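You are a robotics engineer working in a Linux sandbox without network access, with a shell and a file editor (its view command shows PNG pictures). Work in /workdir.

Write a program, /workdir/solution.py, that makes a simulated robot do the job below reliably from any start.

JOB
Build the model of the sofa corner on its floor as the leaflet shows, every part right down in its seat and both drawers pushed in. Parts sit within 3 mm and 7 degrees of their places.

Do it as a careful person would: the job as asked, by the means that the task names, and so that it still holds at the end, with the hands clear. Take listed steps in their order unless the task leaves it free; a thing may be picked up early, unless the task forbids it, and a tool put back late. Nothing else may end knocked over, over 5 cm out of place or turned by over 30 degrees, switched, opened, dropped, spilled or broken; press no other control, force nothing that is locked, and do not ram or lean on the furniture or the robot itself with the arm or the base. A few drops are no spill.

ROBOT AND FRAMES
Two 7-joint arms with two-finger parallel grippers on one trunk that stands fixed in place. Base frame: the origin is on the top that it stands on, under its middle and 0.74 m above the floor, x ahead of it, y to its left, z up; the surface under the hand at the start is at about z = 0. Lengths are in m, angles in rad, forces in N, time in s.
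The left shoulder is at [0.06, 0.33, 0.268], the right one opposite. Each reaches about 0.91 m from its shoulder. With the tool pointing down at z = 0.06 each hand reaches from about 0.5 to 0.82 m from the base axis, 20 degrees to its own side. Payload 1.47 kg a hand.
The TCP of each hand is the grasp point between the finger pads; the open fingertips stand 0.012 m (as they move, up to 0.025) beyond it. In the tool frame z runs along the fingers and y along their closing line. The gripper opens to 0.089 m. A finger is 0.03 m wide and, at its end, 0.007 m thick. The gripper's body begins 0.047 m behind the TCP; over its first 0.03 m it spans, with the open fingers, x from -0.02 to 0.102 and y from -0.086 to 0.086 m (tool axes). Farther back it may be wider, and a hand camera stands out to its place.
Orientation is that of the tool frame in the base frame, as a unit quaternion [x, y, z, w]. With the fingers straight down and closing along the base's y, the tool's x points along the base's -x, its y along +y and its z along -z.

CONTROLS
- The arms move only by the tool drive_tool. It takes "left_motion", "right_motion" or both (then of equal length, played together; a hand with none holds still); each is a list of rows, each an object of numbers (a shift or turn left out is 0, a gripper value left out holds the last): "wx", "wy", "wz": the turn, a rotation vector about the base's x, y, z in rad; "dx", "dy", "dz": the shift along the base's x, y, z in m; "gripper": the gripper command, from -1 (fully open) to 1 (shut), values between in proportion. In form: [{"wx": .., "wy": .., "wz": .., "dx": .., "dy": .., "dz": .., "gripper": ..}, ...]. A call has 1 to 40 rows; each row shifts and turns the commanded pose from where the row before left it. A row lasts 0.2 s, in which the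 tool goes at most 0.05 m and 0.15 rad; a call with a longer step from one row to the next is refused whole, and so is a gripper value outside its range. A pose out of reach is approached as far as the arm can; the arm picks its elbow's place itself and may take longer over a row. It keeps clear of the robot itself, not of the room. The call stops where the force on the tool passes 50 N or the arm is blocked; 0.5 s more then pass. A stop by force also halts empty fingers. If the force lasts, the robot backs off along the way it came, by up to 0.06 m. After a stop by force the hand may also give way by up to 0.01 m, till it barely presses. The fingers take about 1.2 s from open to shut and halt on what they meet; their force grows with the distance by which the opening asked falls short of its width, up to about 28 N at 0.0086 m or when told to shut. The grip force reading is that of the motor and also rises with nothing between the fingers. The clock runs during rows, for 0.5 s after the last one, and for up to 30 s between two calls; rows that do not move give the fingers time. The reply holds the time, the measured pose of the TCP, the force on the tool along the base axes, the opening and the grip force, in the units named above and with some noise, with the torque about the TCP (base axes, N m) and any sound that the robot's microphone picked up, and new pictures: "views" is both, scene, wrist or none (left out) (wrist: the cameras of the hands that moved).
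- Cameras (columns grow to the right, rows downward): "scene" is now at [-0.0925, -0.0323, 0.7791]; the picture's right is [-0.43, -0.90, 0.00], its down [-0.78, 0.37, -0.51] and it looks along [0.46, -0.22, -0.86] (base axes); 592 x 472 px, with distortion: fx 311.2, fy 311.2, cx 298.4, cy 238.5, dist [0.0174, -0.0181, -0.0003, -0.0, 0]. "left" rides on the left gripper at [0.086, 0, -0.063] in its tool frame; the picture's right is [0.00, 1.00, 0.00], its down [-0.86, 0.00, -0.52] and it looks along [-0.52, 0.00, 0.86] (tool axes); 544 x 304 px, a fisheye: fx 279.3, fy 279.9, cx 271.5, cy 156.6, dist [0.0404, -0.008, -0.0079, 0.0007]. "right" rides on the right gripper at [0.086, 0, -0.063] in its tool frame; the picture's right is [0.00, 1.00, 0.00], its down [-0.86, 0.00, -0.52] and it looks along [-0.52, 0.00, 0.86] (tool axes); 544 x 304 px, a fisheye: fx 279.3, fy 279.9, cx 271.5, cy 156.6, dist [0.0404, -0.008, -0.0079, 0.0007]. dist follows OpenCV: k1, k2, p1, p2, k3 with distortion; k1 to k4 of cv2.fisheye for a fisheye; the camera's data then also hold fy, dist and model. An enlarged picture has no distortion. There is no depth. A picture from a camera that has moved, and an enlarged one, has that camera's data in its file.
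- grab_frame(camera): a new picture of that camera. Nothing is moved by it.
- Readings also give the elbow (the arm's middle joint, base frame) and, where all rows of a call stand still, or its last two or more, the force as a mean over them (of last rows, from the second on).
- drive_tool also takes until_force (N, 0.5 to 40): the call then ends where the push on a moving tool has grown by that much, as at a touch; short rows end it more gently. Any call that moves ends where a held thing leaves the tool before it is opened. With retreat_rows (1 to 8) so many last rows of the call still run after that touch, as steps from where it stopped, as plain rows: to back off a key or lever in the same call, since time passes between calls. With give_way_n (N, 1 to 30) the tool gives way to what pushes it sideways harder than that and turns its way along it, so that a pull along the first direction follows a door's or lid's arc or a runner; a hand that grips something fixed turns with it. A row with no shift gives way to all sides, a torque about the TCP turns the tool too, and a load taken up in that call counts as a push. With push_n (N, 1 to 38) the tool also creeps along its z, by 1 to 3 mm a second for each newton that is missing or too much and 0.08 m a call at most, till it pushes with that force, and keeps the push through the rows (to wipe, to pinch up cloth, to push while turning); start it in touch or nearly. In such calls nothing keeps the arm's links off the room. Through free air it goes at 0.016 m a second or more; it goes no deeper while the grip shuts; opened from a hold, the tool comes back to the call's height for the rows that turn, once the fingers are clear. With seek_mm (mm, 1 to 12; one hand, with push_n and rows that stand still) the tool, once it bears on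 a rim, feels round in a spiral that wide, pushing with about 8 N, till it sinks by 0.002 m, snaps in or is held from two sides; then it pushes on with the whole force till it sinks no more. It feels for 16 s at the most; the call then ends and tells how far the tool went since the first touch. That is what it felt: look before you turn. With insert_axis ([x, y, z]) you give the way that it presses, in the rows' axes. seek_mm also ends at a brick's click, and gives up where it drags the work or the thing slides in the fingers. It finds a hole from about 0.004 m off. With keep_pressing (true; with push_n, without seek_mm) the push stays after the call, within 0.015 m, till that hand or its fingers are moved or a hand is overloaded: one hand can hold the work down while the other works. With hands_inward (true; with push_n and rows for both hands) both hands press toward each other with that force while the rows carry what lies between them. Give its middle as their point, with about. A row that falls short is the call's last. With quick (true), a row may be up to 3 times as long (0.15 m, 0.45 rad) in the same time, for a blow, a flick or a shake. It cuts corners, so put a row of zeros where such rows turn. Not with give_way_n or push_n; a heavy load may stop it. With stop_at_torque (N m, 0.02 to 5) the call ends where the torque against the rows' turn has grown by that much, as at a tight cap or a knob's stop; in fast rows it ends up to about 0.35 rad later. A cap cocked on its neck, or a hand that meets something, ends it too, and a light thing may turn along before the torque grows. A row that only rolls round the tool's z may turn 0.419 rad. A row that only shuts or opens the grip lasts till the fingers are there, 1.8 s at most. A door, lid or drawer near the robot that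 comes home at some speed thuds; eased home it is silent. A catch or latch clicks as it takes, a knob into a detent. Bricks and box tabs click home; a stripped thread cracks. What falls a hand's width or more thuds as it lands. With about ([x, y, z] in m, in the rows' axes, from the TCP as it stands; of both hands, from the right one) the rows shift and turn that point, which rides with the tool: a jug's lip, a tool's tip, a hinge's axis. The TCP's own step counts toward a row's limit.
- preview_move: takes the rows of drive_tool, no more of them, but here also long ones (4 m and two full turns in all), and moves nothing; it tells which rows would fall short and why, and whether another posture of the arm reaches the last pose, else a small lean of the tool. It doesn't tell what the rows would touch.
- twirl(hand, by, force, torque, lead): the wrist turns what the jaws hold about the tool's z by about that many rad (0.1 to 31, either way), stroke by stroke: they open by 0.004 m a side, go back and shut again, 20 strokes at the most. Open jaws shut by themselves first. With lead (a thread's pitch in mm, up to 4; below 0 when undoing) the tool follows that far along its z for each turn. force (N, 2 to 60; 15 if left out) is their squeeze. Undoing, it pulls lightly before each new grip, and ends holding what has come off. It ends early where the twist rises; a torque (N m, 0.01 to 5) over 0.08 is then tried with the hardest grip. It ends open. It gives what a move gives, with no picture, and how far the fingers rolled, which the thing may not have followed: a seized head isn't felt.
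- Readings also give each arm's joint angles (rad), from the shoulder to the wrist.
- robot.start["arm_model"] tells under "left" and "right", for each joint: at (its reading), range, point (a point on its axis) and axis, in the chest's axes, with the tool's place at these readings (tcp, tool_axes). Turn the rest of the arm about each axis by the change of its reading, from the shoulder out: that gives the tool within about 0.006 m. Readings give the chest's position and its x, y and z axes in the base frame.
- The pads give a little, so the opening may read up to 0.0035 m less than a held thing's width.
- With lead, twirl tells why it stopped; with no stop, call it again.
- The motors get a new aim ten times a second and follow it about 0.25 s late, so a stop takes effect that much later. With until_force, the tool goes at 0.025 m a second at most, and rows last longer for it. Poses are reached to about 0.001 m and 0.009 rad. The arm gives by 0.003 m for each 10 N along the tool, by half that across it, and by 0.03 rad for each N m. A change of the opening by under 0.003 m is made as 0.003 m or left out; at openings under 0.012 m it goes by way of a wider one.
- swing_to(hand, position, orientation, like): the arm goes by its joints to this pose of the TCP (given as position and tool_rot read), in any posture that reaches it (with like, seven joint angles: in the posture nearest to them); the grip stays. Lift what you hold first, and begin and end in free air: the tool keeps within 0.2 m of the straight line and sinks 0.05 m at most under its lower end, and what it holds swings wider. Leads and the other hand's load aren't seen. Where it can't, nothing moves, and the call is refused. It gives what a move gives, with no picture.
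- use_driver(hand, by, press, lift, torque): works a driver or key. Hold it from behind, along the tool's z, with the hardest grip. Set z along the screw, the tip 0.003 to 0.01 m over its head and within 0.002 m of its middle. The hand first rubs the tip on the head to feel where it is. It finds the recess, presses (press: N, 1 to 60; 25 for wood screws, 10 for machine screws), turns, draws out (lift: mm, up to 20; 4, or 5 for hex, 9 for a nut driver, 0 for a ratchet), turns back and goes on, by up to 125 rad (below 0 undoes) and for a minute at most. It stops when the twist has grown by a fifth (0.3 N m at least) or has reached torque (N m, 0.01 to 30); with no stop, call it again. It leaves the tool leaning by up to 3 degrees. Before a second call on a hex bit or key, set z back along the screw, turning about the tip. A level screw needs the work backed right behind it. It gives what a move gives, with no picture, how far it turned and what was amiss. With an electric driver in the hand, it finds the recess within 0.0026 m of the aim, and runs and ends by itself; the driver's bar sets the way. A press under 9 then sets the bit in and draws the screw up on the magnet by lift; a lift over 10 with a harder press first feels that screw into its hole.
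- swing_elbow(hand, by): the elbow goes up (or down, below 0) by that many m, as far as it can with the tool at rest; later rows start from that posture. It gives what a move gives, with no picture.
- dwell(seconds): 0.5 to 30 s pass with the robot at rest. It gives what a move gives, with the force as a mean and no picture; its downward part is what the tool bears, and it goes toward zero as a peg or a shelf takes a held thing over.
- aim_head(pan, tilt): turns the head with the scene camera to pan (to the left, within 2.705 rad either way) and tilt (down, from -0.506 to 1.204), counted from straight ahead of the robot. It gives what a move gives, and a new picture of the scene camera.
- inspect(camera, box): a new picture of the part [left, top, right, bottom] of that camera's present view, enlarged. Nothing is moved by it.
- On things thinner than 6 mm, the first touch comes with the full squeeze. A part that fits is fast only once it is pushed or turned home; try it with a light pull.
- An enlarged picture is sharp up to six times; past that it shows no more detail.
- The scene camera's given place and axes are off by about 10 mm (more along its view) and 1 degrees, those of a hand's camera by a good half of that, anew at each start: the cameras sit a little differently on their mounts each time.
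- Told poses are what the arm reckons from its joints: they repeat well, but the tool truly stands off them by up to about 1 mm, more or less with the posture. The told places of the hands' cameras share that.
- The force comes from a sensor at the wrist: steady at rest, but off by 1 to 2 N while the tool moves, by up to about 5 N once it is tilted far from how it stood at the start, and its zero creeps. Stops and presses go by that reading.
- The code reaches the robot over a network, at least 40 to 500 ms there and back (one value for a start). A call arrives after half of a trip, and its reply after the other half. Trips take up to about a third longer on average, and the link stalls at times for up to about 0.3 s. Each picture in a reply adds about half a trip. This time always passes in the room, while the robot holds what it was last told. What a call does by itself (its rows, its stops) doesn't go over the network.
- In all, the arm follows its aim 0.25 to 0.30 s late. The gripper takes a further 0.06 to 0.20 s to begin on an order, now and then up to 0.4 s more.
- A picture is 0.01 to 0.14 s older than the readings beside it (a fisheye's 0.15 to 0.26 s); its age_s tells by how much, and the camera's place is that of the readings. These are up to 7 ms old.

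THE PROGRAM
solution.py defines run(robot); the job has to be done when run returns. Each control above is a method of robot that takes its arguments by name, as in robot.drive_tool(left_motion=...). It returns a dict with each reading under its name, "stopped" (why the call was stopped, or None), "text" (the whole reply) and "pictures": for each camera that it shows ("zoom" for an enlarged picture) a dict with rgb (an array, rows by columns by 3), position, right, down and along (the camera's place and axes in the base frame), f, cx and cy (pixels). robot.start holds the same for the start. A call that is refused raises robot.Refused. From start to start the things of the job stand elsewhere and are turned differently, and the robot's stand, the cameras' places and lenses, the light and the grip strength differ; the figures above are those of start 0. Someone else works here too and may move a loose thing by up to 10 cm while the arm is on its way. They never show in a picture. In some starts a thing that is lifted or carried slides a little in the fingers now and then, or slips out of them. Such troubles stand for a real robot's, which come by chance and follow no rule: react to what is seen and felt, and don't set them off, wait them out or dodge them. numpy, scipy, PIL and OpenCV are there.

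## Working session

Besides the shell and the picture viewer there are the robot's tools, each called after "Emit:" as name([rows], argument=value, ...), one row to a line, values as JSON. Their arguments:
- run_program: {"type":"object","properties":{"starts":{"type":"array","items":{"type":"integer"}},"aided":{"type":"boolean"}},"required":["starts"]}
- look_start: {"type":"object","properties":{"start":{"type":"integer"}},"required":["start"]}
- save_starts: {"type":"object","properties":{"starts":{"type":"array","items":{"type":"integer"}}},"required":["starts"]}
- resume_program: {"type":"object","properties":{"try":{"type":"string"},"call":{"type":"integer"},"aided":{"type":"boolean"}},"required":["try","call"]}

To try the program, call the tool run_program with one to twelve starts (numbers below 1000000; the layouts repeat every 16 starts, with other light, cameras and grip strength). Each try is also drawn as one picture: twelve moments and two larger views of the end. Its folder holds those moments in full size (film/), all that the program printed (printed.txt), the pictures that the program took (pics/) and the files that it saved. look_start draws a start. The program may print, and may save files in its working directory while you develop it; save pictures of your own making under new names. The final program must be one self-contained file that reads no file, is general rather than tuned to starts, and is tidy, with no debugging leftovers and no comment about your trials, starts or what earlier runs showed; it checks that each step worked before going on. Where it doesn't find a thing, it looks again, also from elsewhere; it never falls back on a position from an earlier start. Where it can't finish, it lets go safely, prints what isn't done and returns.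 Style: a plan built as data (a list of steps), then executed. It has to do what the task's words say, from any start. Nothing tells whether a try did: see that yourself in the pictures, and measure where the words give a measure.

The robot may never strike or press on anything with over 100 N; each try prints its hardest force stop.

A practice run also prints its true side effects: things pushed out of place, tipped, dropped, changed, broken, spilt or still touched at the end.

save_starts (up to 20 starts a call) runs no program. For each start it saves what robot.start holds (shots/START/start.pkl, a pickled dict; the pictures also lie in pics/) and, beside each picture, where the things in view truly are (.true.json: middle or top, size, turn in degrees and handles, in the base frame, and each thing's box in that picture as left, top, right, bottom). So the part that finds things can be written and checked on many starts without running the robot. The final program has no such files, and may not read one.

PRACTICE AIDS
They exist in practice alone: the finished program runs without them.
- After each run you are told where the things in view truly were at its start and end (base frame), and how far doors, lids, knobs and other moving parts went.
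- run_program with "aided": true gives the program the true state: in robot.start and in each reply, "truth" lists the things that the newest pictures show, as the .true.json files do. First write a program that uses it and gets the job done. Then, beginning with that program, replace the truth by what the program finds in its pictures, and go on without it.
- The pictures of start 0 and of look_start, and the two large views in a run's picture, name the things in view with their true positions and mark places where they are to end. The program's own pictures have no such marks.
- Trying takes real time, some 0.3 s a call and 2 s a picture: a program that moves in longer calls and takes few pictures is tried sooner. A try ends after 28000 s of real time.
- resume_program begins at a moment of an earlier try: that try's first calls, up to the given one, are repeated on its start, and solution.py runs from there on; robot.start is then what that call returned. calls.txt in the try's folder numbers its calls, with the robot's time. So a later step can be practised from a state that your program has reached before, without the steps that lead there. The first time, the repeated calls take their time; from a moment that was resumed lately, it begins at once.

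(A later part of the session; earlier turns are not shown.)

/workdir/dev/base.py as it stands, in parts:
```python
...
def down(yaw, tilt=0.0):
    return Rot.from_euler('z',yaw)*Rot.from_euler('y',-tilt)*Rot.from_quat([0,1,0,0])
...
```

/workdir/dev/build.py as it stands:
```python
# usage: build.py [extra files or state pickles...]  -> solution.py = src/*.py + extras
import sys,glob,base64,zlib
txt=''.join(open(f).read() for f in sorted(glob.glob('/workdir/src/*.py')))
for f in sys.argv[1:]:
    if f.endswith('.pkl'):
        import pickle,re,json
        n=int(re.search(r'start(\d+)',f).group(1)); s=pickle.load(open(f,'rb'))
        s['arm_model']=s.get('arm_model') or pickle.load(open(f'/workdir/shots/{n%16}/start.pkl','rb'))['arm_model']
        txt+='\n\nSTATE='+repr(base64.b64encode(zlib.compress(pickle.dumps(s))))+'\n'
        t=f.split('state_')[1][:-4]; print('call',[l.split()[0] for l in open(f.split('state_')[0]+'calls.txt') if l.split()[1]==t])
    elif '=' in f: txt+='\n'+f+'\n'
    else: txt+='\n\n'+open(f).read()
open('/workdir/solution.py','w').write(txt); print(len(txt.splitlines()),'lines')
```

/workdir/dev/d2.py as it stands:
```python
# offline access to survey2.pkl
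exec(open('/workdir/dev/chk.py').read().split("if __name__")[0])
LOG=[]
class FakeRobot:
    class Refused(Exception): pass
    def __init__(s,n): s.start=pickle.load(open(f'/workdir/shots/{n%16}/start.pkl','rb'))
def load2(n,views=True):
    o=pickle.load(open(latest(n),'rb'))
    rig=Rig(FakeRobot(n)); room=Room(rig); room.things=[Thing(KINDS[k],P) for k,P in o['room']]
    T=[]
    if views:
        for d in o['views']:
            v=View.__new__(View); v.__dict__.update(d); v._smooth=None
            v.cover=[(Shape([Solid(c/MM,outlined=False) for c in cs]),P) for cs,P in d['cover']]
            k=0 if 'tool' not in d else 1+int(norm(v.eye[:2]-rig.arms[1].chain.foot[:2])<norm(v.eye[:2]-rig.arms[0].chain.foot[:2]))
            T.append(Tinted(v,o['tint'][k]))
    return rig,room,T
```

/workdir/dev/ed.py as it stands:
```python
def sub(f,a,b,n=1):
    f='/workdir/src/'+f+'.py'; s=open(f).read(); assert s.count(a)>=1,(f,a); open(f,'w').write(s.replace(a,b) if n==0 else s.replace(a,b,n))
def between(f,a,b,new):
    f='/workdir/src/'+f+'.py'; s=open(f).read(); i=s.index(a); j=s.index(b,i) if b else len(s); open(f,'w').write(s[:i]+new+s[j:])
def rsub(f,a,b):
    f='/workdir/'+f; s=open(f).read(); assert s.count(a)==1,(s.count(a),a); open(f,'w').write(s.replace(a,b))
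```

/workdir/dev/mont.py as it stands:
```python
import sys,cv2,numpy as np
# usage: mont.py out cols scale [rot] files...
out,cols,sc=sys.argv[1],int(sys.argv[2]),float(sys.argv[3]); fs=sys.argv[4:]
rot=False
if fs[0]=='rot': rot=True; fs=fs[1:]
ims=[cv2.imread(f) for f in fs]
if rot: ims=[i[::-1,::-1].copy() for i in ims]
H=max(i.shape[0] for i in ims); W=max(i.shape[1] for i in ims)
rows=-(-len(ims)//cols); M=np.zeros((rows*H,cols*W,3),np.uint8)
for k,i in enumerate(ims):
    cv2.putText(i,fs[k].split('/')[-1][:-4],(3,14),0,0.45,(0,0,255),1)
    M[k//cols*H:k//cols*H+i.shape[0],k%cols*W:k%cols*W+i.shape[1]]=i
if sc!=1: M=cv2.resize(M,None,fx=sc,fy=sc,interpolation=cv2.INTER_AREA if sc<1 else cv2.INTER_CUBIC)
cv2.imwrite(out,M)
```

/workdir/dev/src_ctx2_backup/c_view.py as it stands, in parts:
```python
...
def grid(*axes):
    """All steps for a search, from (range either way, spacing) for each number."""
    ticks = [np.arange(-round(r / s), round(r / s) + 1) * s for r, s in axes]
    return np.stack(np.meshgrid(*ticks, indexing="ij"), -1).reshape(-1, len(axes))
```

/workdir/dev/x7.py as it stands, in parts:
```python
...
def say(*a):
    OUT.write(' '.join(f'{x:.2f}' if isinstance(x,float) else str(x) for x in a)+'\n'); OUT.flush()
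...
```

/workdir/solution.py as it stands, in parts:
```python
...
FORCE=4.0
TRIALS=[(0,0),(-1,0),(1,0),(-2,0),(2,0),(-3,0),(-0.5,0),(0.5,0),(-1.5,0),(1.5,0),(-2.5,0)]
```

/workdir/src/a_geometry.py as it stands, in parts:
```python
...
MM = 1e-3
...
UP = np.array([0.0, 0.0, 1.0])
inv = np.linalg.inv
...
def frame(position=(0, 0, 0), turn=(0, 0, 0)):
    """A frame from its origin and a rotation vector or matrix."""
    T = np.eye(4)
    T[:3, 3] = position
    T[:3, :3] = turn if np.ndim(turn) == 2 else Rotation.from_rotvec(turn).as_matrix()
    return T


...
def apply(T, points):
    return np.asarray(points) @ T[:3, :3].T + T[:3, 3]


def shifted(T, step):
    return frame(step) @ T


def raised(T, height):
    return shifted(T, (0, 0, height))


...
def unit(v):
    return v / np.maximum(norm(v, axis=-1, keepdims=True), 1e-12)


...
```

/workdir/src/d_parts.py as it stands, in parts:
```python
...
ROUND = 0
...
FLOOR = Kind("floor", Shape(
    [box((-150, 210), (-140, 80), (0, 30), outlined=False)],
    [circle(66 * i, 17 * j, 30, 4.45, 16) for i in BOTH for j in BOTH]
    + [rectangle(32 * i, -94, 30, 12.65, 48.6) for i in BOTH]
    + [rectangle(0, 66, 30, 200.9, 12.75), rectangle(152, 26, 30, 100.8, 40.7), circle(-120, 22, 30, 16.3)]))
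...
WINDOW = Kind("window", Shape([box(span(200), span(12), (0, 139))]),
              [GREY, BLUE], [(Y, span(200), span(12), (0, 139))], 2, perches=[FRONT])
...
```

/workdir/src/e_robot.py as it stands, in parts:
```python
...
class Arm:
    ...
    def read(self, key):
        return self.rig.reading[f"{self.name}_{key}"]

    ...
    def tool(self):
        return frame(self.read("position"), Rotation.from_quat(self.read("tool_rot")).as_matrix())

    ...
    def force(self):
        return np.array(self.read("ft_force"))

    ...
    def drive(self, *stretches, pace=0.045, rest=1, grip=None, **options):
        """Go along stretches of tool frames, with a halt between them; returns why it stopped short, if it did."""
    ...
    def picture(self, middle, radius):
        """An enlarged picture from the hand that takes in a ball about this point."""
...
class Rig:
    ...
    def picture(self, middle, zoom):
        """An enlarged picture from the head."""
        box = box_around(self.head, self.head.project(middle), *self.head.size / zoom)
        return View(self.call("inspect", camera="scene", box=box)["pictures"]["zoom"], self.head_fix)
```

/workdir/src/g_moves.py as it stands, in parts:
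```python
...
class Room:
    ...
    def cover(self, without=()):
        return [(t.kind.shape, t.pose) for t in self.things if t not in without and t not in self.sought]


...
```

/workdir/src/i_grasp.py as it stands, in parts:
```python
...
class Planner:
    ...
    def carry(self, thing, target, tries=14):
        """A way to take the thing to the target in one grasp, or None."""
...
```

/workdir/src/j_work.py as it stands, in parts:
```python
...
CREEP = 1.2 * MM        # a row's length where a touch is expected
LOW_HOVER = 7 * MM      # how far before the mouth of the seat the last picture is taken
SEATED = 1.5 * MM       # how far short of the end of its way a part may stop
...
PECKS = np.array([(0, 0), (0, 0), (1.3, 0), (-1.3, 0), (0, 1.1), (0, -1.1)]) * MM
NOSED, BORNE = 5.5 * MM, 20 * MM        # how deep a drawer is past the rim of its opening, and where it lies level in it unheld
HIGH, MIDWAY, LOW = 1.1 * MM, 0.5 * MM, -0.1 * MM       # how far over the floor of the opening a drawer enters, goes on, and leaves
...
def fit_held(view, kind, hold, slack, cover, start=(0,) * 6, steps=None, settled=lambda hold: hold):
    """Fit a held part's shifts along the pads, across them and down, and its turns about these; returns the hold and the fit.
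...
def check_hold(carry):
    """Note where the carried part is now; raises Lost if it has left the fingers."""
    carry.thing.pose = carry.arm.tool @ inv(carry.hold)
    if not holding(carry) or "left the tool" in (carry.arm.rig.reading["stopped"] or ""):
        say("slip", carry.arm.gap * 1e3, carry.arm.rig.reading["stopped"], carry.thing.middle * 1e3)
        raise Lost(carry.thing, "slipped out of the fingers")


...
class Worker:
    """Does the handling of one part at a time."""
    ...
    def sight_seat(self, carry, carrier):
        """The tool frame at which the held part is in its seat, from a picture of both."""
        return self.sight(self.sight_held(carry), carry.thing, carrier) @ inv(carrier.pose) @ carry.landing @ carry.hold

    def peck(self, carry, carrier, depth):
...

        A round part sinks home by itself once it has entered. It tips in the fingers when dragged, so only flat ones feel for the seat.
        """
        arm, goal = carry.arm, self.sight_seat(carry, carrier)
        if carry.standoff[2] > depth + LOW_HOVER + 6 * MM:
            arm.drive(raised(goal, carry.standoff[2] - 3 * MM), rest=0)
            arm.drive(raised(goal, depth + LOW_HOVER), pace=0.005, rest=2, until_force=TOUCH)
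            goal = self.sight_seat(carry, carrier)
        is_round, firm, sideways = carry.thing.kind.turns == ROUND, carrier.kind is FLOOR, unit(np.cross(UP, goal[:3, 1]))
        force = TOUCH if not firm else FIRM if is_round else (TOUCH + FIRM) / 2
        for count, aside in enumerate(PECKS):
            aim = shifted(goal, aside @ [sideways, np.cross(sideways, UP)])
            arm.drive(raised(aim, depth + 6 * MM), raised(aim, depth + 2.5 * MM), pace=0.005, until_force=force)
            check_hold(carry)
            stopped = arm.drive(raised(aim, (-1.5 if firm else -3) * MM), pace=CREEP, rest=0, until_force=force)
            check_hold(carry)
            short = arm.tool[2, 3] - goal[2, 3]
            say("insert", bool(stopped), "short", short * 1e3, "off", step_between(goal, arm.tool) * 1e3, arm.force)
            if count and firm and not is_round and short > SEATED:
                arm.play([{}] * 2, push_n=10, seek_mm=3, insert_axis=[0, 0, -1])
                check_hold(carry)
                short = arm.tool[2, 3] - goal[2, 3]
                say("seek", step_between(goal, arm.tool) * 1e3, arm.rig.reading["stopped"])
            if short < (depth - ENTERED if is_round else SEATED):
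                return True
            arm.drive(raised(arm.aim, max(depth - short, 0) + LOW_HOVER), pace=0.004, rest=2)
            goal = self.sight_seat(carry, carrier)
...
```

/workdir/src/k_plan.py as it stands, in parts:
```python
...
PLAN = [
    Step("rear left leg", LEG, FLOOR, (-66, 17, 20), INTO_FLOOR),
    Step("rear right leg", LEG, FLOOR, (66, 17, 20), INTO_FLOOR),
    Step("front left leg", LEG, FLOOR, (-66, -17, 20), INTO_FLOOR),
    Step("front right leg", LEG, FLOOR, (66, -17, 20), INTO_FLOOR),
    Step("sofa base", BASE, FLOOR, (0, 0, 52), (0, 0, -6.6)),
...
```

```bash
cd /workdir; cp -r src dev/src_ctx3_backup; python - <<'EOF'
exec(open('/workdir/dev/ed.py').read())
sub('j_work','''NOSED, BORNE =''','''# The window's way into its long slot: one end first, and that against the slot's end while the other comes down.
HOOKED = [frame((x * MM, 0, z * MM), (0, tip, 0)) for x, z, tip in ((-5, 16.5, 0.04), (-5, 9.5, 0.04), (1.7, 9.5, 0.04), (1.7, 4, 0))]
NOSED, BORNE =''')
sub('j_work','''            aim = shifted(goal, aside @ [sideways, np.cross(sideways, UP)])
            arm.drive(raised(aim, depth + 6 * MM), raised(aim, depth + 2.5 * MM), pace=0.005, until_force=force)
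            check_hold(carry)
            stopped = arm.drive(raised(aim, (-1.5 if firm else -3) * MM), pace=CREEP, rest=0, until_force=force)
''','''            aim = shifted(goal, aside @ [sideways, np.cross(sideways, UP)])
            above, *way = aim @ inv(carry.hold) @ HOOKED @ carry.hold if hooked else [raised(aim, depth + 2.5 * MM)]
            arm.drive(raised(above, 3.5 * MM), above, pace=0.005, until_force=force)
            check_hold(carry)
            stopped = arm.drive([*way, raised(aim, (-1.5 if firm else -3) * MM)], pace=CREEP, rest=0, until_force=force)
''')
sub('j_work','''        is_round, firm, sideways = carry.thing.kind.turns == ROUND, carrier.kind is FLOOR, unit(np.cross(UP, goal[:3, 1]))
''','''        is_round, hooked, firm = carry.thing.kind.turns == ROUND, carry.thing.kind is WINDOW, carrier.kind is FLOOR
        sideways = unit(np.cross(UP, goal[:3, 1]))
''')
sub('j_work','if count and firm and not is_round and short > SEATED:','if count and firm and not (is_round or hooked) and short > SEATED:')
EOF
grep -n "def frame" -A12 src/a_geometry.py
cat > dev/x15.py <<'EOF'
PLAN[:]=[s for s in PLAN if s.kind is WINDOW]
def peck(self,carry,carrier,depth):
    arm=carry.arm; goal=self.sight_seat(carry,carrier)
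    sideways=unit(np.cross(UP,goal[:3,1])); across=np.cross(sideways,UP)
    say('axes',sideways,across,(goal@inv(carry.hold))[:3,0])
    def low(T): return (apply(T@inv(carry.hold),[(-0.1,0,0),(0.1,0,0)])-apply(goal@inv(carry.hold),[(-0.1,0,0),(0.1,0,0)]))@np.c_[sideways,across,UP]*1e3
    def ft(): 
        B=np.c_[sideways,across,UP]; return arm.force@B, np.array(arm.read('ft_torque'))@B
    for aside in np.array(TRIALS)*MM:
        aim=shifted(goal,aside@[sideways,across])
        above,*way=aim@inv(carry.hold)@HOOKED@carry.hold
        arm.drive(raised(above,3.5*MM),above,pace=0.005,rest=1)
        f0,t0=ft(); e0=low(arm.tool)
        stopped=arm.drive([*way,raised(aim,-1.5*MM)],pace=CREEP,rest=0,until_force=FORCE)
        f1,t1=ft(); short=arm.tool[2,3]-goal[2,3]; e1=low(arm.tool)
        if short<SEATED: arm.drive(raised(goal,-1.5*MM),rest=2,until_force=FORCE)
        arm.drive(raised(arm.aim,max(depth-short,0)+LOW_HOVER+4*MM),pace=0.004,rest=0)
        arm.drive(raised(goal,depth+LOW_HOVER+4*MM),pace=0.004,rest=2)
        view=arm.picture(carry.landing[:3,3],0.11)
        h,r=fit_held(view,WINDOW,carry.hold,(0.6,0.4,1,5,70,8),self.room.cover([carry.thing]),steps=grid((0,1),(0,1),(2*MM,1*MM),(0,1),(0.08,0.01),(0,1)))
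        say('try',aside*1e3,'at',e0[:,1].round(1),'stop',bool(stopped),'short',short*1e3,'end',e1.ravel().round(1),'F',f1-f0,'T',t1-t0,'tip',round(r.x[4]*1e3))
        if abs(r.x[4])>0.03: break
    return _peck(self,carry,carrier,depth)
_peck=Worker.peck
Worker.peck=peck
EOF
python dev/build.py dev/x7.py dev/x15.py 'FORCE=8.5' 'TRIALS=[(0,0),(0,0),(0,0),(0,0),(0.7,0),(-0.7,0),(0,0.6),(0,-0.6),(1.3,0),(-1.3,0),(0,1.2),(0,-1.2),(2,0),(-2,0),(0,2.5)]'; python dev/names.py
```

```text
24:def frame(position=(0, 0, 0), turn=(0, 0, 0)):
25-    """A frame from its origin and a rotation vector or matrix."""
26-    T = np.eye(4)
27-    T[:3, 3] = position
28-    T[:3, :3] = turn if np.ndim(turn) == 2 else Rotation.from_rotvec(turn).as_matrix()
29-    return T
30-
31-
32-def upright(x, y, z=0.0, yaw=0.0):
33-    return frame((x, y, z), (0, 0, yaw))
34-
35-
36-def twist(v):
2772 lines
undefined {'STATE'}
unused ['run']
```

Emit:
run_program(starts=[55,57,58,62])

```text
start 55: the program ran to its end; ended at 394 s after 233 calls; force stops 0; side effects: none; picture: runs/049_start55/film.png
truly, at the start (base frame, m): model sofa leg middle [0.132, 0.116, 0.02], turned -154.0 degrees; model sofa leg middle [0.066, 0.191, 0.02], turned -37.0 degrees; model sofa leg middle [0.361, 0.408, 0.02], turned 96.0 degrees; model sofa leg middle [0.291, 0.448, 0.02], turned -87.0 degrees; model sofa base middle [0.312, 0.247, 0.012], turned -105.0 degrees; model seat pad middle [0.472, 0.45, 0.007], turned -102.0 degrees; model armrest middle [0.23, 0.389, 0.016], turned 135.0 degrees; model seat pad middle [0.464, 0.115, 0.007], turned 88.0 degrees; model armrest middle [0.361, 0.475, 0.016], turned 30.0 degrees; model sofa back middle [0.541, 0.295, 0.025], turned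 -142.0 degrees; model table trestle middle [0.128, -0.142, 0.025], turned -92.0 degrees; model table trestle middle [0.185, -0.335, 0.025], turned -69.0 degrees; model table top middle [0.307, -0.302, 0.005], turned -83.0 degrees; model lampshade middle [0.254, -0.481, 0.014], turned -132.0 degrees; model sideboard middle [0.394, -0.325, 0.039], turned -100.0 degrees; model drawer middle [0.349, -0.449, 0.01], turned -81.0 degrees
truly, at the end (base frame, m): model sofa leg middle [0.132, 0.116, 0.02], turned -154.0 degrees; model sofa leg middle [0.066, 0.191, 0.02], turned -37.0 degrees; model sofa leg middle [0.361, 0.408, 0.02], turned 96.0 degrees; model sofa leg middle [0.291, 0.448, 0.02], turned -87.0 degrees; model sofa base middle [0.312, 0.247, 0.012], turned -105.0 degrees; model seat pad middle [0.472, 0.45, 0.007], turned -102.0 degrees; model armrest middle [0.23, 0.389, 0.016], turned 135.0 degrees; model seat pad middle [0.464, 0.115, 0.007], turned 88.0 degrees; model armrest middle [0.361, 0.475, 0.016], turned 30.0 degrees; model sofa back middle [0.541, 0.295, 0.025], turned -142.0 degrees; model table trestle middle [0.128, -0.142, 0.025], turned -92.0 degrees; model table trestle middle [0.185, -0.335, 0.025], turned -69.0 degrees; model table top middle [0.307, -0.302, 0.005], turned -83.0 degrees; model lamp stand middle [0.1, -0.427, 0.056], turned -54.0 degrees; model lampshade middle [0.254, -0.481, 0.014], turned -132.0 degrees; model sideboard middle [0.394, -0.325, 0.039], turned -100.0 degrees
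left 5 [0.3  0.11 0.29 0.19 0.19]
right 6 [0.32 0.34 0.27 0.3  0.21 0.32]
297 s
The model is built.

start 57: the program ran to its end; ended at 494 s after 289 calls; force stops 0; side effects: none; picture: runs/049_start57/film.png
truly, at the start (base frame, m): model sofa leg middle [0.036, -0.118, 0.02], turned -170.0 degrees; model sofa leg middle [0.328, 0.267, 0.02], turned 59.0 degrees; model sofa leg middle [0.42, 0.169, 0.02], turned -47.0 degrees; model sofa leg middle [0.562, -0.009, 0.02], turned 165.0 degrees; model sofa base middle [0.308, 0.044, 0.012], turned -94.0 degrees; model seat pad middle [0.391, 0.004, 0.007], turned -101.0 degrees; model armrest middle [0.561, 0.049, 0.016], turned -137.0 degrees; model seat pad middle [0.438, 0.246, 0.007], turned -152.0 degrees; model armrest middle [0.391, 0.09, 0.016], turned 70.0 degrees; model sofa back middle [0.469, 0.037, 0.025], turned -89.0 degrees; model table trestle middle [0.28, -0.456, 0.025], turned -95.0 degrees; model table trestle middle [0.259, -0.531, 0.025], turned -80.0 degrees; model table top middle [0.072, -0.54, 0.005], turned -60.0 degrees; model lamp stand middle [0.245, -0.687, 0.056], turned 173.0 degrees; model lampshade middle [0.213, -0.583, 0.014], turned -74.0 degrees; model sideboard middle [0.39, -0.513, 0.039], turned -90.0 degrees
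truly, at the end (base frame, m): model sofa leg middle [0.036, -0.118, 0.02], turned -170.0 degrees; model sofa leg middle [0.328, 0.267, 0.02], turned 59.0 degrees; model sofa leg middle [0.42, 0.169, 0.02], turned -47.0 degrees; model sofa leg middle [0.562, -0.009, 0.02], turned 165.0 degrees; model sofa base middle [0.308, 0.044, 0.012], turned -94.0 degrees; model seat pad middle [0.391, 0.004, 0.007], turned -101.0 degrees; model armrest middle [0.561, 0.049, 0.016], turned -137.0 degrees; model seat pad middle [0.438, 0.246, 0.007], turned -152.0 degrees; model armrest middle [0.391, 0.09, 0.016], turned 70.0 degrees; model sofa back middle [0.469, 0.037, 0.025], turned -89.0 degrees; model table trestle middle [0.28, -0.456, 0.025], turned -95.0 degrees; model table top middle [0.072, -0.54, 0.005], turned -60.0 degrees; model lamp stand middle [0.245, -0.687, 0.056], turned 173.0 degrees; model sideboard middle [0.39, -0.513, 0.039], turned -90.0 degrees; model drawer middle [0.571, -0.602, 0.01], turned 32.0 degrees; model drawer middle [0.389, -0.677, 0.01], turned -96.0 degrees
left 5 [0.28 0.26 0.34 0.24 0.21]
right 5 [0.2  0.18 0.14 0.09 0.1 ]
341 s
The model is built.

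start 58: the program ran to its end; ended at 585 s after 300 calls; force stops 0; side effects: none; picture: runs/049_start58/film.png
truly, at the start (base frame, m): model sofa leg middle [0.063, -0.155, 0.02], turned 144.0 degrees; model sofa leg middle [0.151, -0.295, 0.006], turned 125.0 degrees; model sofa leg middle [0.421, 0.041, 0.02], turned 147.0 degrees; model sofa leg middle [0.108, 0.111, 0.02], turned 60.0 degrees; model sofa base middle [0.34, 0.08, 0.012], turned -92.0 degrees; model seat pad middle [0.445, 0.187, 0.007], turned -106.0 degrees; model armrest middle [0.347, 0.23, 0.016], turned 27.0 degrees; model seat pad middle [0.475, -0.251, 0.007], turned -67.0 degrees; model armrest middle [0.171, 0.205, 0.016], turned 137.0 degrees; model sofa back middle [0.479, 0.024, 0.025], turned 80.0 degrees; model table trestle middle [0.115, -0.404, 0.025], turned -94.0 degrees; model table trestle middle [0.194, -0.55, 0.025], turned -78.0 degrees; model table top middle [0.297, -0.508, 0.005], turned -97.0 degrees; model lamp stand middle [0.409, -0.779, 0.056], turned 57.0 degrees; model lampshade middle [0.141, -0.706, 0.014], turned 153.0 degrees; model sideboard middle [0.1, -0.571, 0.039], turned 70.0 degrees
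truly, at the end (base frame, m): model sofa leg middle [0.063, -0.155, 0.02], turned 144.0 degrees; model sofa leg middle [0.151, -0.295, 0.006], turned 125.0 degrees; model sofa leg middle [0.421, 0.041, 0.02], turned 147.0 degrees; model sofa leg middle [0.108, 0.111, 0.02], turned 60.0 degrees; model sofa base middle [0.34, 0.08, 0.012], turned -92.0 degrees; model seat pad middle [0.445, 0.187, 0.007], turned -106.0 degrees; model armrest middle [0.347, 0.23, 0.016], turned 27.0 degrees; model seat pad middle [0.475, -0.251, 0.007], turned -67.0 degrees; model armrest middle [0.171, 0.205, 0.016], turned 137.0 degrees; model sofa back middle [0.479, 0.024, 0.025], turned 80.0 degrees; model table trestle middle [0.115, -0.404, 0.025], turned -94.0 degrees; model table trestle middle [0.194, -0.55, 0.025], turned -78.0 degrees; model table top middle [0.297, -0.508, 0.005], turned -97.0 degrees; model lamp stand middle [0.409, -0.779, 0.056], turned 57.0 degrees; model lampshade middle [0.141, -0.706, 0.014], turned 153.0 degrees; model sideboard middle [0.1, -0.571, 0.039], turned 70.0 degrees
left 5 [0.32 0.45 0.17 0.3  0.16]
right 6 [0.22 0.65 0.14 0.29 0.1  0.09]
348 s
The model is built.

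start 62: the program ran to its end; ended at 476 s after 326 calls; force stops 0; side effects: none; picture: runs/049_start62/film.png
truly, at the start (base frame, m): model sofa leg middle [0.478, -0.164, 0.02], turned -134.0 degrees; model sofa leg middle [0.24, 0.171, 0.02], turned -30.0 degrees; model sofa leg middle [0.016, -0.125, 0.02], turned -117.0 degrees; model sofa leg middle [0.117, 0.175, 0.02], turned -114.0 degrees; model sofa base middle [0.319, 0.091, 0.012], turned 95.0 degrees; model seat pad middle [0.164, 0.239, 0.007], turned -59.0 degrees; model armrest middle [0.386, 0.189, 0.016], turned 178.0 degrees; model seat pad middle [0.108, 0.075, 0.007], turned 175.0 degrees; model armrest middle [0.481, -0.099, 0.016], turned -157.0 degrees; model sofa back middle [0.464, 0.111, 0.025], turned 5.0 degrees; model table trestle middle [0.151, -0.412, 0.025], turned -103.0 degrees; model table trestle middle [0.311, -0.543, 0.025], turned -91.0 degrees; model table top middle [0.121, -0.626, 0.005], turned -47.0 degrees; model lamp stand middle [0.38, -0.482, 0.056], turned -46.0 degrees; model lampshade middle [0.289, -0.783, 0.014], turned -41.0 degrees; model sideboard middle [0.335, -0.593, 0.039], turned -6.0 degrees
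truly, at the end (base frame, m): model sofa leg middle [0.478, -0.164, 0.02], turned -134.0 degrees; model sofa leg middle [0.24, 0.171, 0.02], turned -30.0 degrees; model sofa leg middle [0.016, -0.125, 0.02], turned -117.0 degrees; model sofa leg middle [0.117, 0.175, 0.02], turned -114.0 degrees; model sofa base middle [0.319, 0.091, 0.012], turned 95.0 degrees; model seat pad middle [0.164, 0.239, 0.007], turned -59.0 degrees; model armrest middle [0.386, 0.189, 0.016], turned 178.0 degrees; model seat pad middle [0.108, 0.075, 0.007], turned 175.0 degrees; model armrest middle [0.481, -0.099, 0.016], turned -157.0 degrees; model sofa back middle [0.464, 0.111, 0.025], turned 5.0 degrees; model table trestle middle [0.151, -0.412, 0.025], turned -103.0 degrees; model table trestle middle [0.311, -0.543, 0.025], turned -91.0 degrees; model table top middle [0.121, -0.626, 0.005], turned -47.0 degrees; model lamp stand middle [0.38, -0.482, 0.056], turned -46.0 degrees; model lampshade middle [0.289, -0.783, 0.014], turned -41.0 degrees; model sideboard middle [0.335, -0.593, 0.039], turned -6.0 degrees
left 5 [0.14 0.29 0.24 0.2  0.2 ]
right 4 [0.31 0.44 0.19 0.3 ]
window: the window slipped out of the fingers.
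338 s
The model is built.
```

```bash
cd /workdir; for s in 55 57 58 62; do echo "--- $s"; awk '/== window/{f=1} f' runs/049_start$s/log.txt | grep -E '^(try|axes|insert|seek|held|slip|TROU|==|after)' | sed 's/  */ /g; s/ F \[.*\] tip/ tip/' | cut -c1-130 | head -26; done
```

```text
--- 55
== window t 213.80 233
held window [-0. 0.18 0.19 0.08 -4.71 -1.83] 0.99
axes [ 0. 1. -0.] [ 1. -0. 0.] [0. 1. 0.]
try [0. 0.] at [0.5 0.2] stop False short 1.59 end [ 2.1 0.3 1.3 2.1 -0.1 1.9] tip 15
try [0. 0.] at [0.6 0.9] stop False short 1.89 end [ 1. 0.2 2.2 1. -0.4 1.6] tip 18
try [0. 0.] at [0.5 0.2] stop False short 1.99 end [0.9 0.7 2.4 0.9 0.4 1.6] tip 15
try [0. 0.] at [-0.7 0.7] stop True short 4.99 end [-0.3 1.2 5.1 -0.3 1.4 4.9] tip 31
held window [-0. -0.01 -0.02 0.01 0.29 2.45] 0.88
insert False short 1.30 off [-0.06 2.37 1.3 -5.3 0.11 0.35] [-0.2 2. 3.8]
after [-0.25 0.06 -0.09 -0.82 -3.08 0.32] 0.99 1.00
--- 57
== window t 182.60 221
held window [-0. -0.05 0.01 -0.03 -0.16 0.45] 0.99
axes [-0. -1. 0.] [-1. 0. 0.] [0. 1. 0.]
try [0. 0.] at [-1. -0.1] stop False short 0.23 end [0. 0. 0.1 0. 0.4 0.3] tip 1
try [0. 0.] at [-0.4 -0.1] stop False short 0.23 end [ 0.1 -0.7 0.3 0.1 -0.6 0.2] tip -4
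try [0. 0.] at [-0.9 -1.2] stop False short 0.13 end [ 0.3 -0.6 0.4 0.3 -0.5 -0.2] tip -2
try [0. 0.] at [ 0.1 -0.1] stop False short 0.43 end [0.7 0.1 0.8 0.7 0.5 0.1] tip -3
try [0.7 0. ] at [-0.2 -0.5] stop False short 0.23 end [ 0.1 -1.1 0.3 0.1 -0.8 0.2] tip -2
try [-0.7 0. ] at [-0. -0.2] stop False short 0.33 end [-0.9 -0.8 0.4 -0.9 -0.7 0.3] tip -2
try [0. 0.6] at [0.3 0. ] stop False short 0.43 end [-1.1 0.8 0. -1.1 1.2 0.8] tip 1
try [ 0. -0.6] at [-0.5 -0.4] stop False short 0.23 end [-0.9 -1. 0.1 -0.9 -0.7 0.3] tip -1
try [1.3 0. ] at [1. 0.8] stop False short 0.23 end [ 0.9 -0.1 0.4 0.9 -0. 0. ] tip -4
try [-1.3 0. ] at [0.4 0.2] stop False short 0.33 end [-1. 0.2 0.2 -1. -0. 0.4] tip 0
try [0. 1.2] at [1.2 0.9] stop False short 0.43 end [-0.7 1. 0.2 -0.7 1.3 0.7] tip -1
try [ 0. -1.2] at [-1.3 -1.6] stop False short 0.43 end [-0.3 -1.3 0.6 -0.3 -1. 0.2] tip -3
try [2. 0.] at [-0.2 -0.5] stop False short 0.63 end [ 1. -0.1 0.7 1. -0.3 0.6] tip -7
try [-2. 0.] at [-0. -0.8] stop False short 0.33 end [-1.8 -1. -0.3 -1.8 -0.7 1. ] tip 2
try [0. 2.5] at [2.8 2.6] stop False short 0.33 end [-0.9 2. 0.4 -0.9 2.4 0.3] tip -3
held window [-0. 0.09 0. 0.07 -0.33 0.8 ] 0.98
insert False short 0.12 off [ 0.16 0.38 0.12 -0.12 4.11 0.88] [-0.2 1.1 3.3]
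after [-0.11 0.1 0.08 -1.13 2.33 -0.45] 0.99 1.00
--- 58
== window t 219.50 226
held window [-0. -0.18 9.96 -0.22 0.76 -0.6 ] 0.57 [9.96 0.76] 0.95
axes [-0. -1. 0.] [-1. 0. 0.] [ 0. 1. -0.]
try [0. 0.] at [-0.5 0.1] stop False short -2.53 end [-1. -0.9 -2.6 -1. -0.4 -2.4] tip 7
try [0. 0.] at [-0.3 0.2] stop False short -1.33 end [-0.6 -0.8 -1.7 -0.6 -1.4 -0.9] tip 3
try [0. 0.] at [-0.3 -0.9] stop False short -2.23 end [-0.6 -0.8 -2.3 -0.6 -0.5 -2.1] tip 4
try [0. 0.] at [-0.6 -0.6] stop False short -1.23 end [-0.4 -0. -1.2 -0.4 0.2 -1.3] tip 4
try [0.7 0. ] at [-0.1 -0.1] stop False short -2.13 end [-0.4 -0.3 -2.5 -0.4 0.2 -1.7] tip 2
try [-0.7 0. ] at [-0.7 -0.1] stop False short -2.23 end [-0. -0.1 -1.8 -0. -0.1 -2.7] tip -1
try [0. 0.6] at [0.5 0.5] stop False short -2.43 end [-0.2 0.5 -2.5 -0.2 0.4 -2.3] tip 0
try [ 0. -0.6] at [-0.8 -0.8] stop False short -1.73 end [ 0.2 0. -2. 0.2 -0.6 -1.5] tip 0
try [1.3 0. ] at [-0.5 -1.1] stop False short -1.53 end [ 0.4 0.1 -1.9 0.4 -0.5 -1.1] tip -2
try [-1.3 0. ] at [-0.1 -0.1] stop True short 6.17 end [-1.4 -1.7 6.9 -1.4 -1.1 5.4] tip -1
try [0. 1.2] at [3.2 3.7] stop True short 6.87 end [-3.2 1.1 7.3 -3.2 0.2 6.4] tip -2
try [ 0. -1.2] at [-1. 0.1] stop True short 4.97 end [-1.4 -2.1 4.6 -1.3 -1. 5.4] tip -3
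try [2. 0.] at [-0.1 -1.3] stop False short -2.33 end [ 0.7 0.7 -2.4 0.7 -0.2 -2.2] tip -2
try [-2. 0.] at [-1.2 -0.1] stop False short -2.03 end [-1.3 0.1 -1.4 -1.3 0. -2.6] tip 3
try [0. 2.5] at [1.1 2.2] stop True short 6.87 end [-2.6 2.3 7.2 -2.6 2.3 6.6] tip -1
held window [-0. -0.05 0.02 0.01 -0.48 0.87] 0.96
insert True short 5.57 off [ 0.29 1.69 5.57 -1.34 -1.22 1.92] [ 0.5 -0.8 -0.3]
held window [ 0. -0.02 0.02 0. -0.4 0.1 ] 0.91
insert True short 5.48 off [0.29 1.22 5.48 3.38 3.03 1.6 ] [ 0.3 -1.9 0. ]
held window [-0. 0. 0.01 -0. -0.29 0.04] 0.95
insert False short -2.75 off [-0.67 -0.51 -2.75 0.78 0.2 -1.26] [ 0.7 0.4 -1.1]
after [-0.37 -0.04 0.16 0.41 -0.74 0.31] 0.99 1.00
--- 62
== window t 164.30 218
held window [-0. 0. 0.06 0.02 -1.42 -0.12] 0.99
axes [-0. -1. 0.] [-1. 0. 0.] [ 0. 1. -0.]
try [0. 0.] at [-0.6 -0.6] stop False short 0.31 end [-0.3 -1.3 0.4 -0.3 -1.1 0.3] tip -19
try [0. 0.] at [-0.6 -0.4] stop True short 17.51 end [ 4.3 -2.3 21.4 4.5 -2.2 13.9] tip -3
try [0. 0.] at [2.1 1.8] stop True short 17.11 end [ 4.4 0.5 21. 4.6 0.7 13.5] tip 2
try [0. 0.] at [-0.1 0.1] stop True short 17.41 end [ 5.8 0.3 21.9 6. -0.1 13.3] tip -10
try [0.7 0. ] at [0.1 0.3] stop True short 17.41 end [ 5.6 -0.2 21.4 5.7 -0.2 13.7] tip 4
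try [-0.7 0. ] at [0. 0.2] stop True short 17.51 end [ 4.1 -1.2 21.5 4.3 -1. 13.8] tip -11
try [0. 0.6] at [0.9 1.7] stop True short 17.11 end [ 4.1 -0.1 20.7 4.3 0.1 13.8] tip 5
try [ 0. -0.6] at [-0.1 -1. ] stop True short 17.51 end [ 5.2 -0.6 21.7 5.4 -1.5 13.6] tip -10
try [1.3 0. ] at [-0. 0.2] stop True short 17.61 end [ 5.7 -0.4 21.6 5.9 -0.2 13.9] tip -13
try [-1.3 0. ] at [0.2 0.4] stop True short 17.21 end [ 4.1 0.1 21.7 4.3 0.3 13.1] tip -18
try [0. 1.2] at [1.5 0.5] stop True short 17.41 end [ 4.1 1. 21. 4.3 -0.2 14.1] tip -10
try [ 0. -1.2] at [-1.3 -1.1] stop True short 17.41 end [ 5. -1. 22. 5.2 -0.5 13.1] tip -35
slip 0.00 None [ 405.71 -220.58 110.75]
TROUBLE the window slipped out of the fingers
== window t 284.40 259
```

```bash
cd /workdir; rm -f pics/m.png; python dev/mont.py pics/m.png 2 1.3 runs/049_start58/s003_seat_window.jpg runs/049_start55/s003_seat_window.jpg runs/049_start55/s002_grip_window.jpg runs/049_start55/s001_look_window.jpg; cat dev/sh.py;  awk '/== window/{f=1} f' runs/049_start55/log.txt | head -6
```

```text
# load debug shots
exec(open('/workdir/dev/d2.py').read())
def shot(f):
    o=pickle.load(open(f,'rb')); d=o['view']
    v=View.__new__(View); v.__dict__.update(d); v._smooth=None
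    v.cover=[(Shape([Solid(c/MM,outlined=False) for c in cs]),P) for cs,P in d['cover']]
    return v,[Thing(KINDS[k],P) for k,P in o['things']],[Thing(KINDS[k],P) for k,P in o['room']]
def shots(run,pat): return sorted(glob.glob(f'/workdir/runs/{run}/s*{pat}*.pkl'))
== window t 213.80 233
seat R window from [ 484. -335.   76.] w12 t0/0 m9/9 h[0, 0, 121] so22 to [405.96 -19.97  20.  ] [0. 0. 1.]
look window [0.88 4.54 0.  ] -0.06 0.93 1.00
grip 12.00 12.00 [-0.01  0.23  0.07  0.09 -0.68  1.67] 0.00 0.95 0.40
held window [-0.    0.18  0.19  0.08 -4.71 -1.83] 0.99
floor [-0.06 -0.09 -0.02 -0.03  0.11  0.12] [0.14 0.15 0.32] 0.98 0.18
```

View /workdir/pics/m.png

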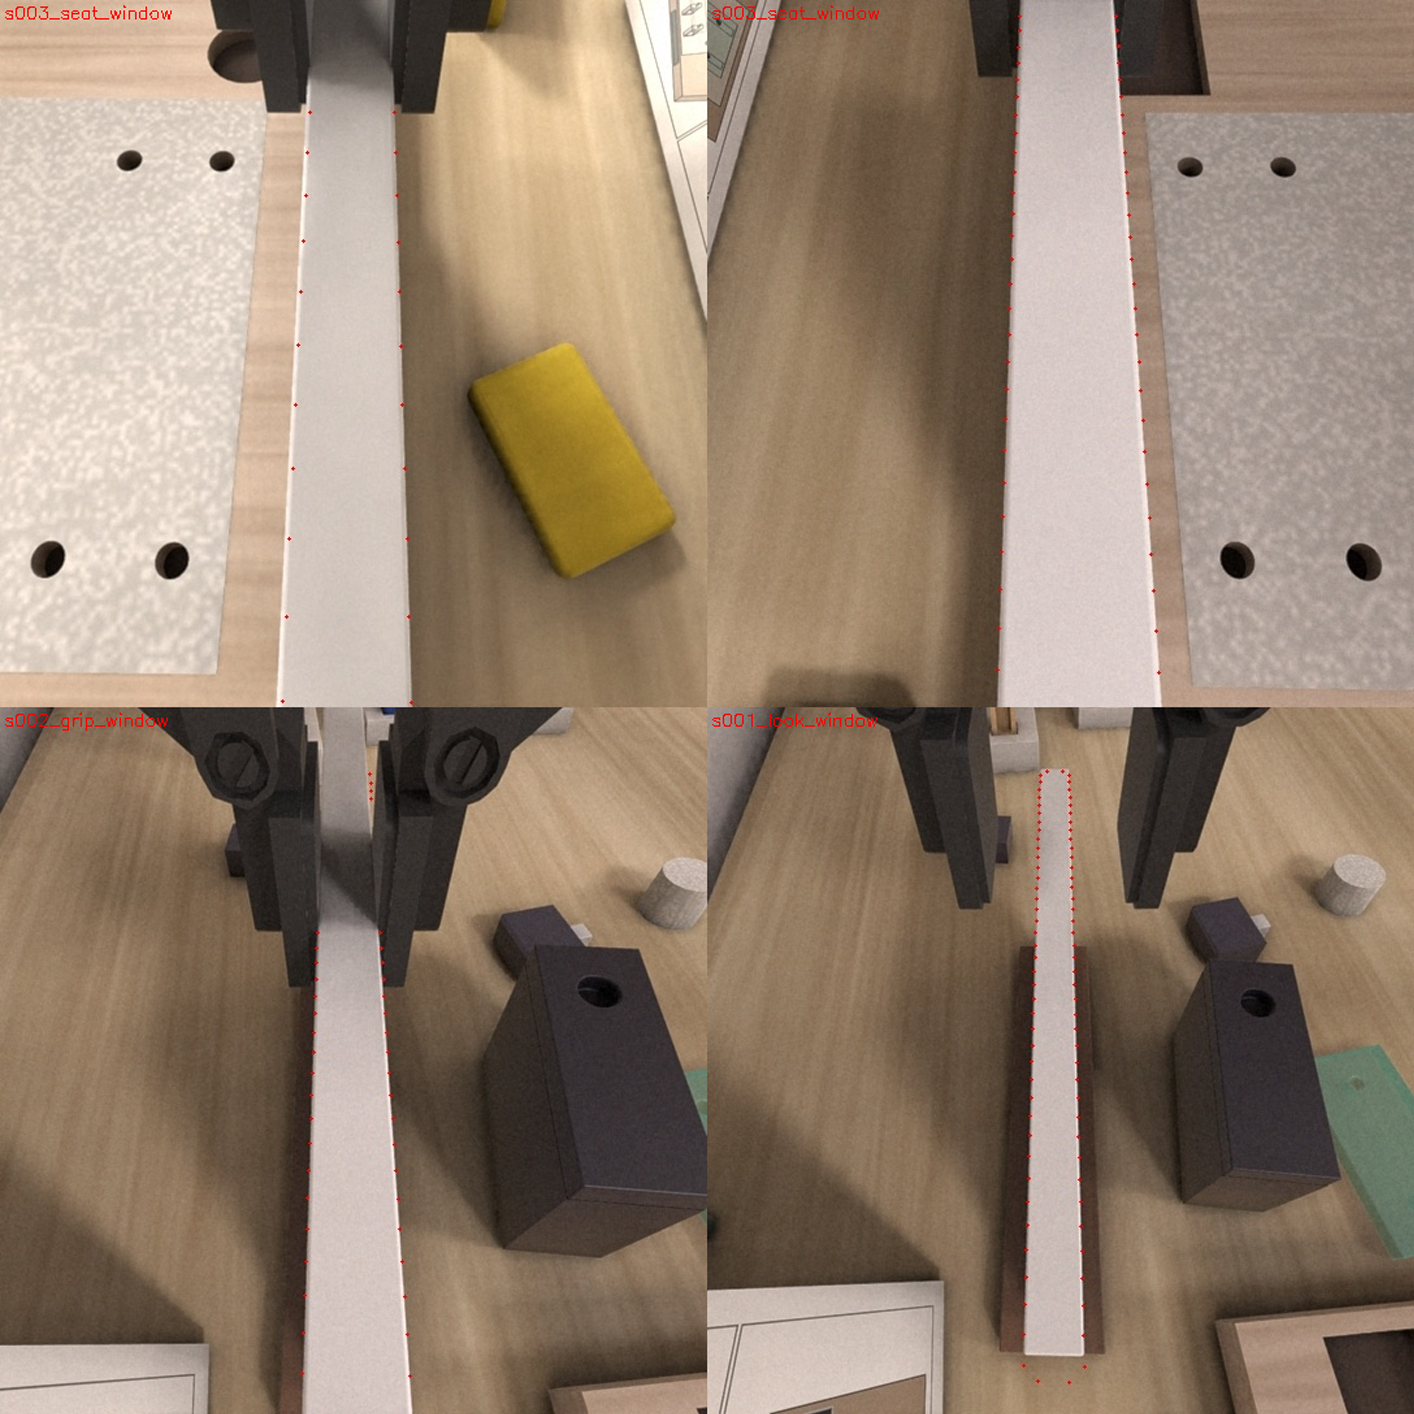

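```bash
cd /workdir; sed -n '/^class Edges/,$p' src/c_view.py; sed -n '/^def refit/,/^def /p' src/fa_spot.py
```

```text
class Edges:
    """The contour of a shape in one view, with the picture's edge strength across it."""

    def __init__(self, view, shape, local, reach, cover=(), count=220):
        eye = inv(local)[:3, 3]
        self.view = view
        self.scale = view.focal[0] / norm(apply(local, shape.middle))
        self.step = max(3 / self.scale, min(shape.radius * 9 / count, 9 / self.scale))
        points, outward, share, kind = shape.contour(eye, self.step)
        pixels = view.pixel(apply(local, points))
        keep = view.holds(pixels, 3)
        ray = unit(points - eye)
        for side in (-1, 1):
            probes = points + side * 0.7 * MM * outward - 1.5 * MM * ray
            keep[keep] = ~view.covered(apply(view.T @ local, probes[keep]), cover)
        self.seen = share[keep].sum() / max(share.sum(), 1e-9)
        self.points, self.share, self.kind, self.pixels = points[keep], share[keep], kind[keep], pixels[keep]
        tangent = np.cross(outward, ray)[keep]
        along = unit(view.pixel(apply(local, self.points + 1e-4 * tangent)) - self.pixels)
        self.normal = along[:, ::-1] * (1, -1)
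        out = view.pixel(apply(local, self.points + 1e-4 * outward[keep])) - self.pixels
        self.normal *= np.sign(dot(self.normal, out))[:, None]
        half = int(reach * self.scale) + 4
        self.offsets = np.arange(-half, half + 1.0)
        self.strength = np.zeros((len(self.points), len(self.offsets)))
        if len(self.points):
            line = self.pixels[:, None] + self.offsets[:, None] * self.normal[:, None]
            colour = sum(sample(view.smooth, line + k * along[:, None]) for k in (-2.0, 0.0, 2.0)) / 3 + 12
            slope = np.gradient(colour, axis=1) / norm(colour.mean(1) + 12, axis=1)[:, None, None]
            shade = dot(slope, unit(colour))
            tint = norm(slope - shade[..., None] * unit(colour), axis=2)
            self.strength = np.hypot(shade, 4 * tint)
            self.strength[self.kind == HOLE] = np.maximum(shade[self.kind == HOLE], 0)

    def moved(self, local):
        """How far the points go along their normals (pixels) with the shape at another place."""
        return dot(self.view.pixel(apply(local, self.points)) - self.pixels, self.normal)

    def peaks(self, width):
        """Per point the best edge near the contour: its offset and how distinct it is (0 to 1)."""
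        s = self.strength
        crest = (s[:, 1:-1] >= s[:, :-2]) & (s[:, 1:-1] > s[:, 2:])
        merit = crest * distinct(s[:, 1:-1]) * np.exp(-0.5 * (self.offsets[1:-1] / width) ** 2)
        rows, best = np.arange(len(s)), merit.argmax(1) + 1
        left, top, right = s[rows, best - 1], s[rows, best], s[rows, best + 1]
        fine = 0.5 * (right - left) / np.maximum(2 * top - left - right, 1e-9)
        return self.offsets[best] + np.clip(fine, -0.5, 0.5), distinct(top) * (merit.max(1) > 0)

    def ridge(self, blur):
        """The edge strength less its surroundings, smoothed by so many pixels."""
        s = distinct(self.strength).astype(np.float32)
        wide = [cv2.GaussianBlur(s, (2 * int(3 * w) + 1, 1), w, borderType=cv2.BORDER_REPLICATE)
                for w in (blur, 3 * blur + 3)]
        return wide[0] - 0.7 * wide[1]


def distinct(strength):
    return strength ** 2 / (strength ** 2 + 0.016 ** 2)


@dataclass
class Fit:
    x: np.ndarray
    match: float            # share of the contour that lies on an edge of the picture
    seen: float             # share of the contour that is in view
    spread: np.ndarray      # standard error of x
    evidence: float = 0.0   # length of the contour that lies on edges, less that which doesn't (m)


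def fit(views, shape, place, x, slack, cover=(), search=None, widths=(1.2, 0.7, 0.4, 0.3, 0.3)):
    """Find the numbers x for which the shape at place(view, x), in the camera's frame, lies on the edges.

    slack tells how far each number may be off, search gives a grid of steps to try first.
    """
    x, slack = np.array(x, float), np.array(slack, float)
    prior = x.copy()

    def linear(reach):
        edges = [Edges(v, shape, place(v, x), reach, cover) for v in views]
        edges = [e for e in edges if len(e.points) > 5]
        rates = [np.stack([e.moved(place(e.view, x + 1e-4 * d)) for d in np.eye(len(x))], 1) / 1e-4 for e in edges]
        return edges, rates

    if search is not None:
        steps, reach, blur = search
        merit = -0.002 * ((steps / slack) ** 2).sum(1)
        edges, rates = linear(reach)
        for e, rate in zip(edges, rates):
            at = np.clip(np.round(steps @ rate.T - e.offsets[0]), 0, len(e.offsets) - 1).astype(int)
            values = e.ridge(max(1.0, blur * e.scale))[np.arange(len(rate)), at]
            merit += values @ e.share / e.share.sum() / len(edges)
        x += steps[merit.argmax()]
    result = Fit(x, 0.0, 0.0, slack)
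    for width in widths:
        edges, rates = linear(3 * width * MM)
        if not edges:
            return Fit(x, 0.0, 0.0, slack)
        soft = np.concatenate([np.full(len(e.points), max(width * MM * e.scale, 1.0)) for e in edges])
        found = [e.peaks(max(width * MM * e.scale, 1.0)) for e in edges]
        offset, clear = (np.concatenate(c) for c in zip(*found))
        share, rate = np.concatenate([e.share for e in edges]), np.vstack(rates)
        step = np.zeros(len(x))
        for _ in range(4):
            weight = 0.3 * share * clear / (1 + ((offset - rate @ step) / (0.7 * soft)) ** 2) ** 2
            hold = (rate.T * weight) @ rate + np.diag(slack ** -2.0)
            step = np.linalg.solve(hold, (rate.T * weight) @ offset + (prior - x) / slack ** 2)
        x = x + step
        on = clear * (np.abs(offset - rate @ step) < 0.5 + soft)
        length = np.concatenate([e.share * e.step for e in edges])
        result = Fit(x, on @ share / share.sum(), max(e.seen for e in edges), np.sqrt(np.diag(inv(hold))), (2 * on - 1) @ length)
    return result


def grid(*axes):
    """All steps for a search, from (range either way, spacing) for each number."""
    ticks = [np.arange(-round(r / s), round(r / s) + 1) * s for r, s in axes]
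    return np.stack(np.meshgrid(*ticks, indexing="ij"), -1).reshape(-1, len(axes))
def refit(thing, views, cover, reach, turn, widths=(1.2, 0.7, 0.4, 0.3, 0.3)):
    """The thing where its edges fit these views, up to reach and turn from where it was thought to be; and the fit."""
    turn = 1e-6 if spins_freely(thing) else turn
    cell = reach / 8
    steps = grid((reach, cell), (reach, cell), (turn, max(cell / thing.kind.shape.radius, turn / 8)))
    found = fit(views, thing.kind.shape, lambda v, x: inv(v.T) @ slid(thing.pose, x), np.zeros(3), [reach, reach, turn],
                cover=cover, search=(steps, 1.5 * reach + turn * thing.kind.shape.radius, 0.7 * cell), widths=widths)
    return Thing(thing.kind, slid(thing.pose, found.x)), found


def refit_freely(thing, views, cover, slack, widths, shape=None):
def refit_leaning(thing, views, cover):
    """The thing fitted from leans to all sides; and the fit."""
    about = frame(thing.middle)
    leans = [about @ frame(turn=(x, y, 0)) @ inv(about) @ thing.pose for x, y in grid((0.3, 0.3), (0.3, 0.3))]
    fits = [refit_freely(Thing(thing.kind, pose), views, cover, (0.01, 0.4), (5, 4, 3, 2.5, 2, 1.3)) for pose in leans]
    best = max(fits, key=lambda pair: pair[1].evidence)[0]
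    return best_of([refit_freely(twin, views, cover, (3 * MM, 0.1), CLOSING[:3]) for twin in (best, *look_alikes(best, True))])


def appraise(thing, tinted, cover, reach=10 * MM, fallen=False, leaning=False):
```

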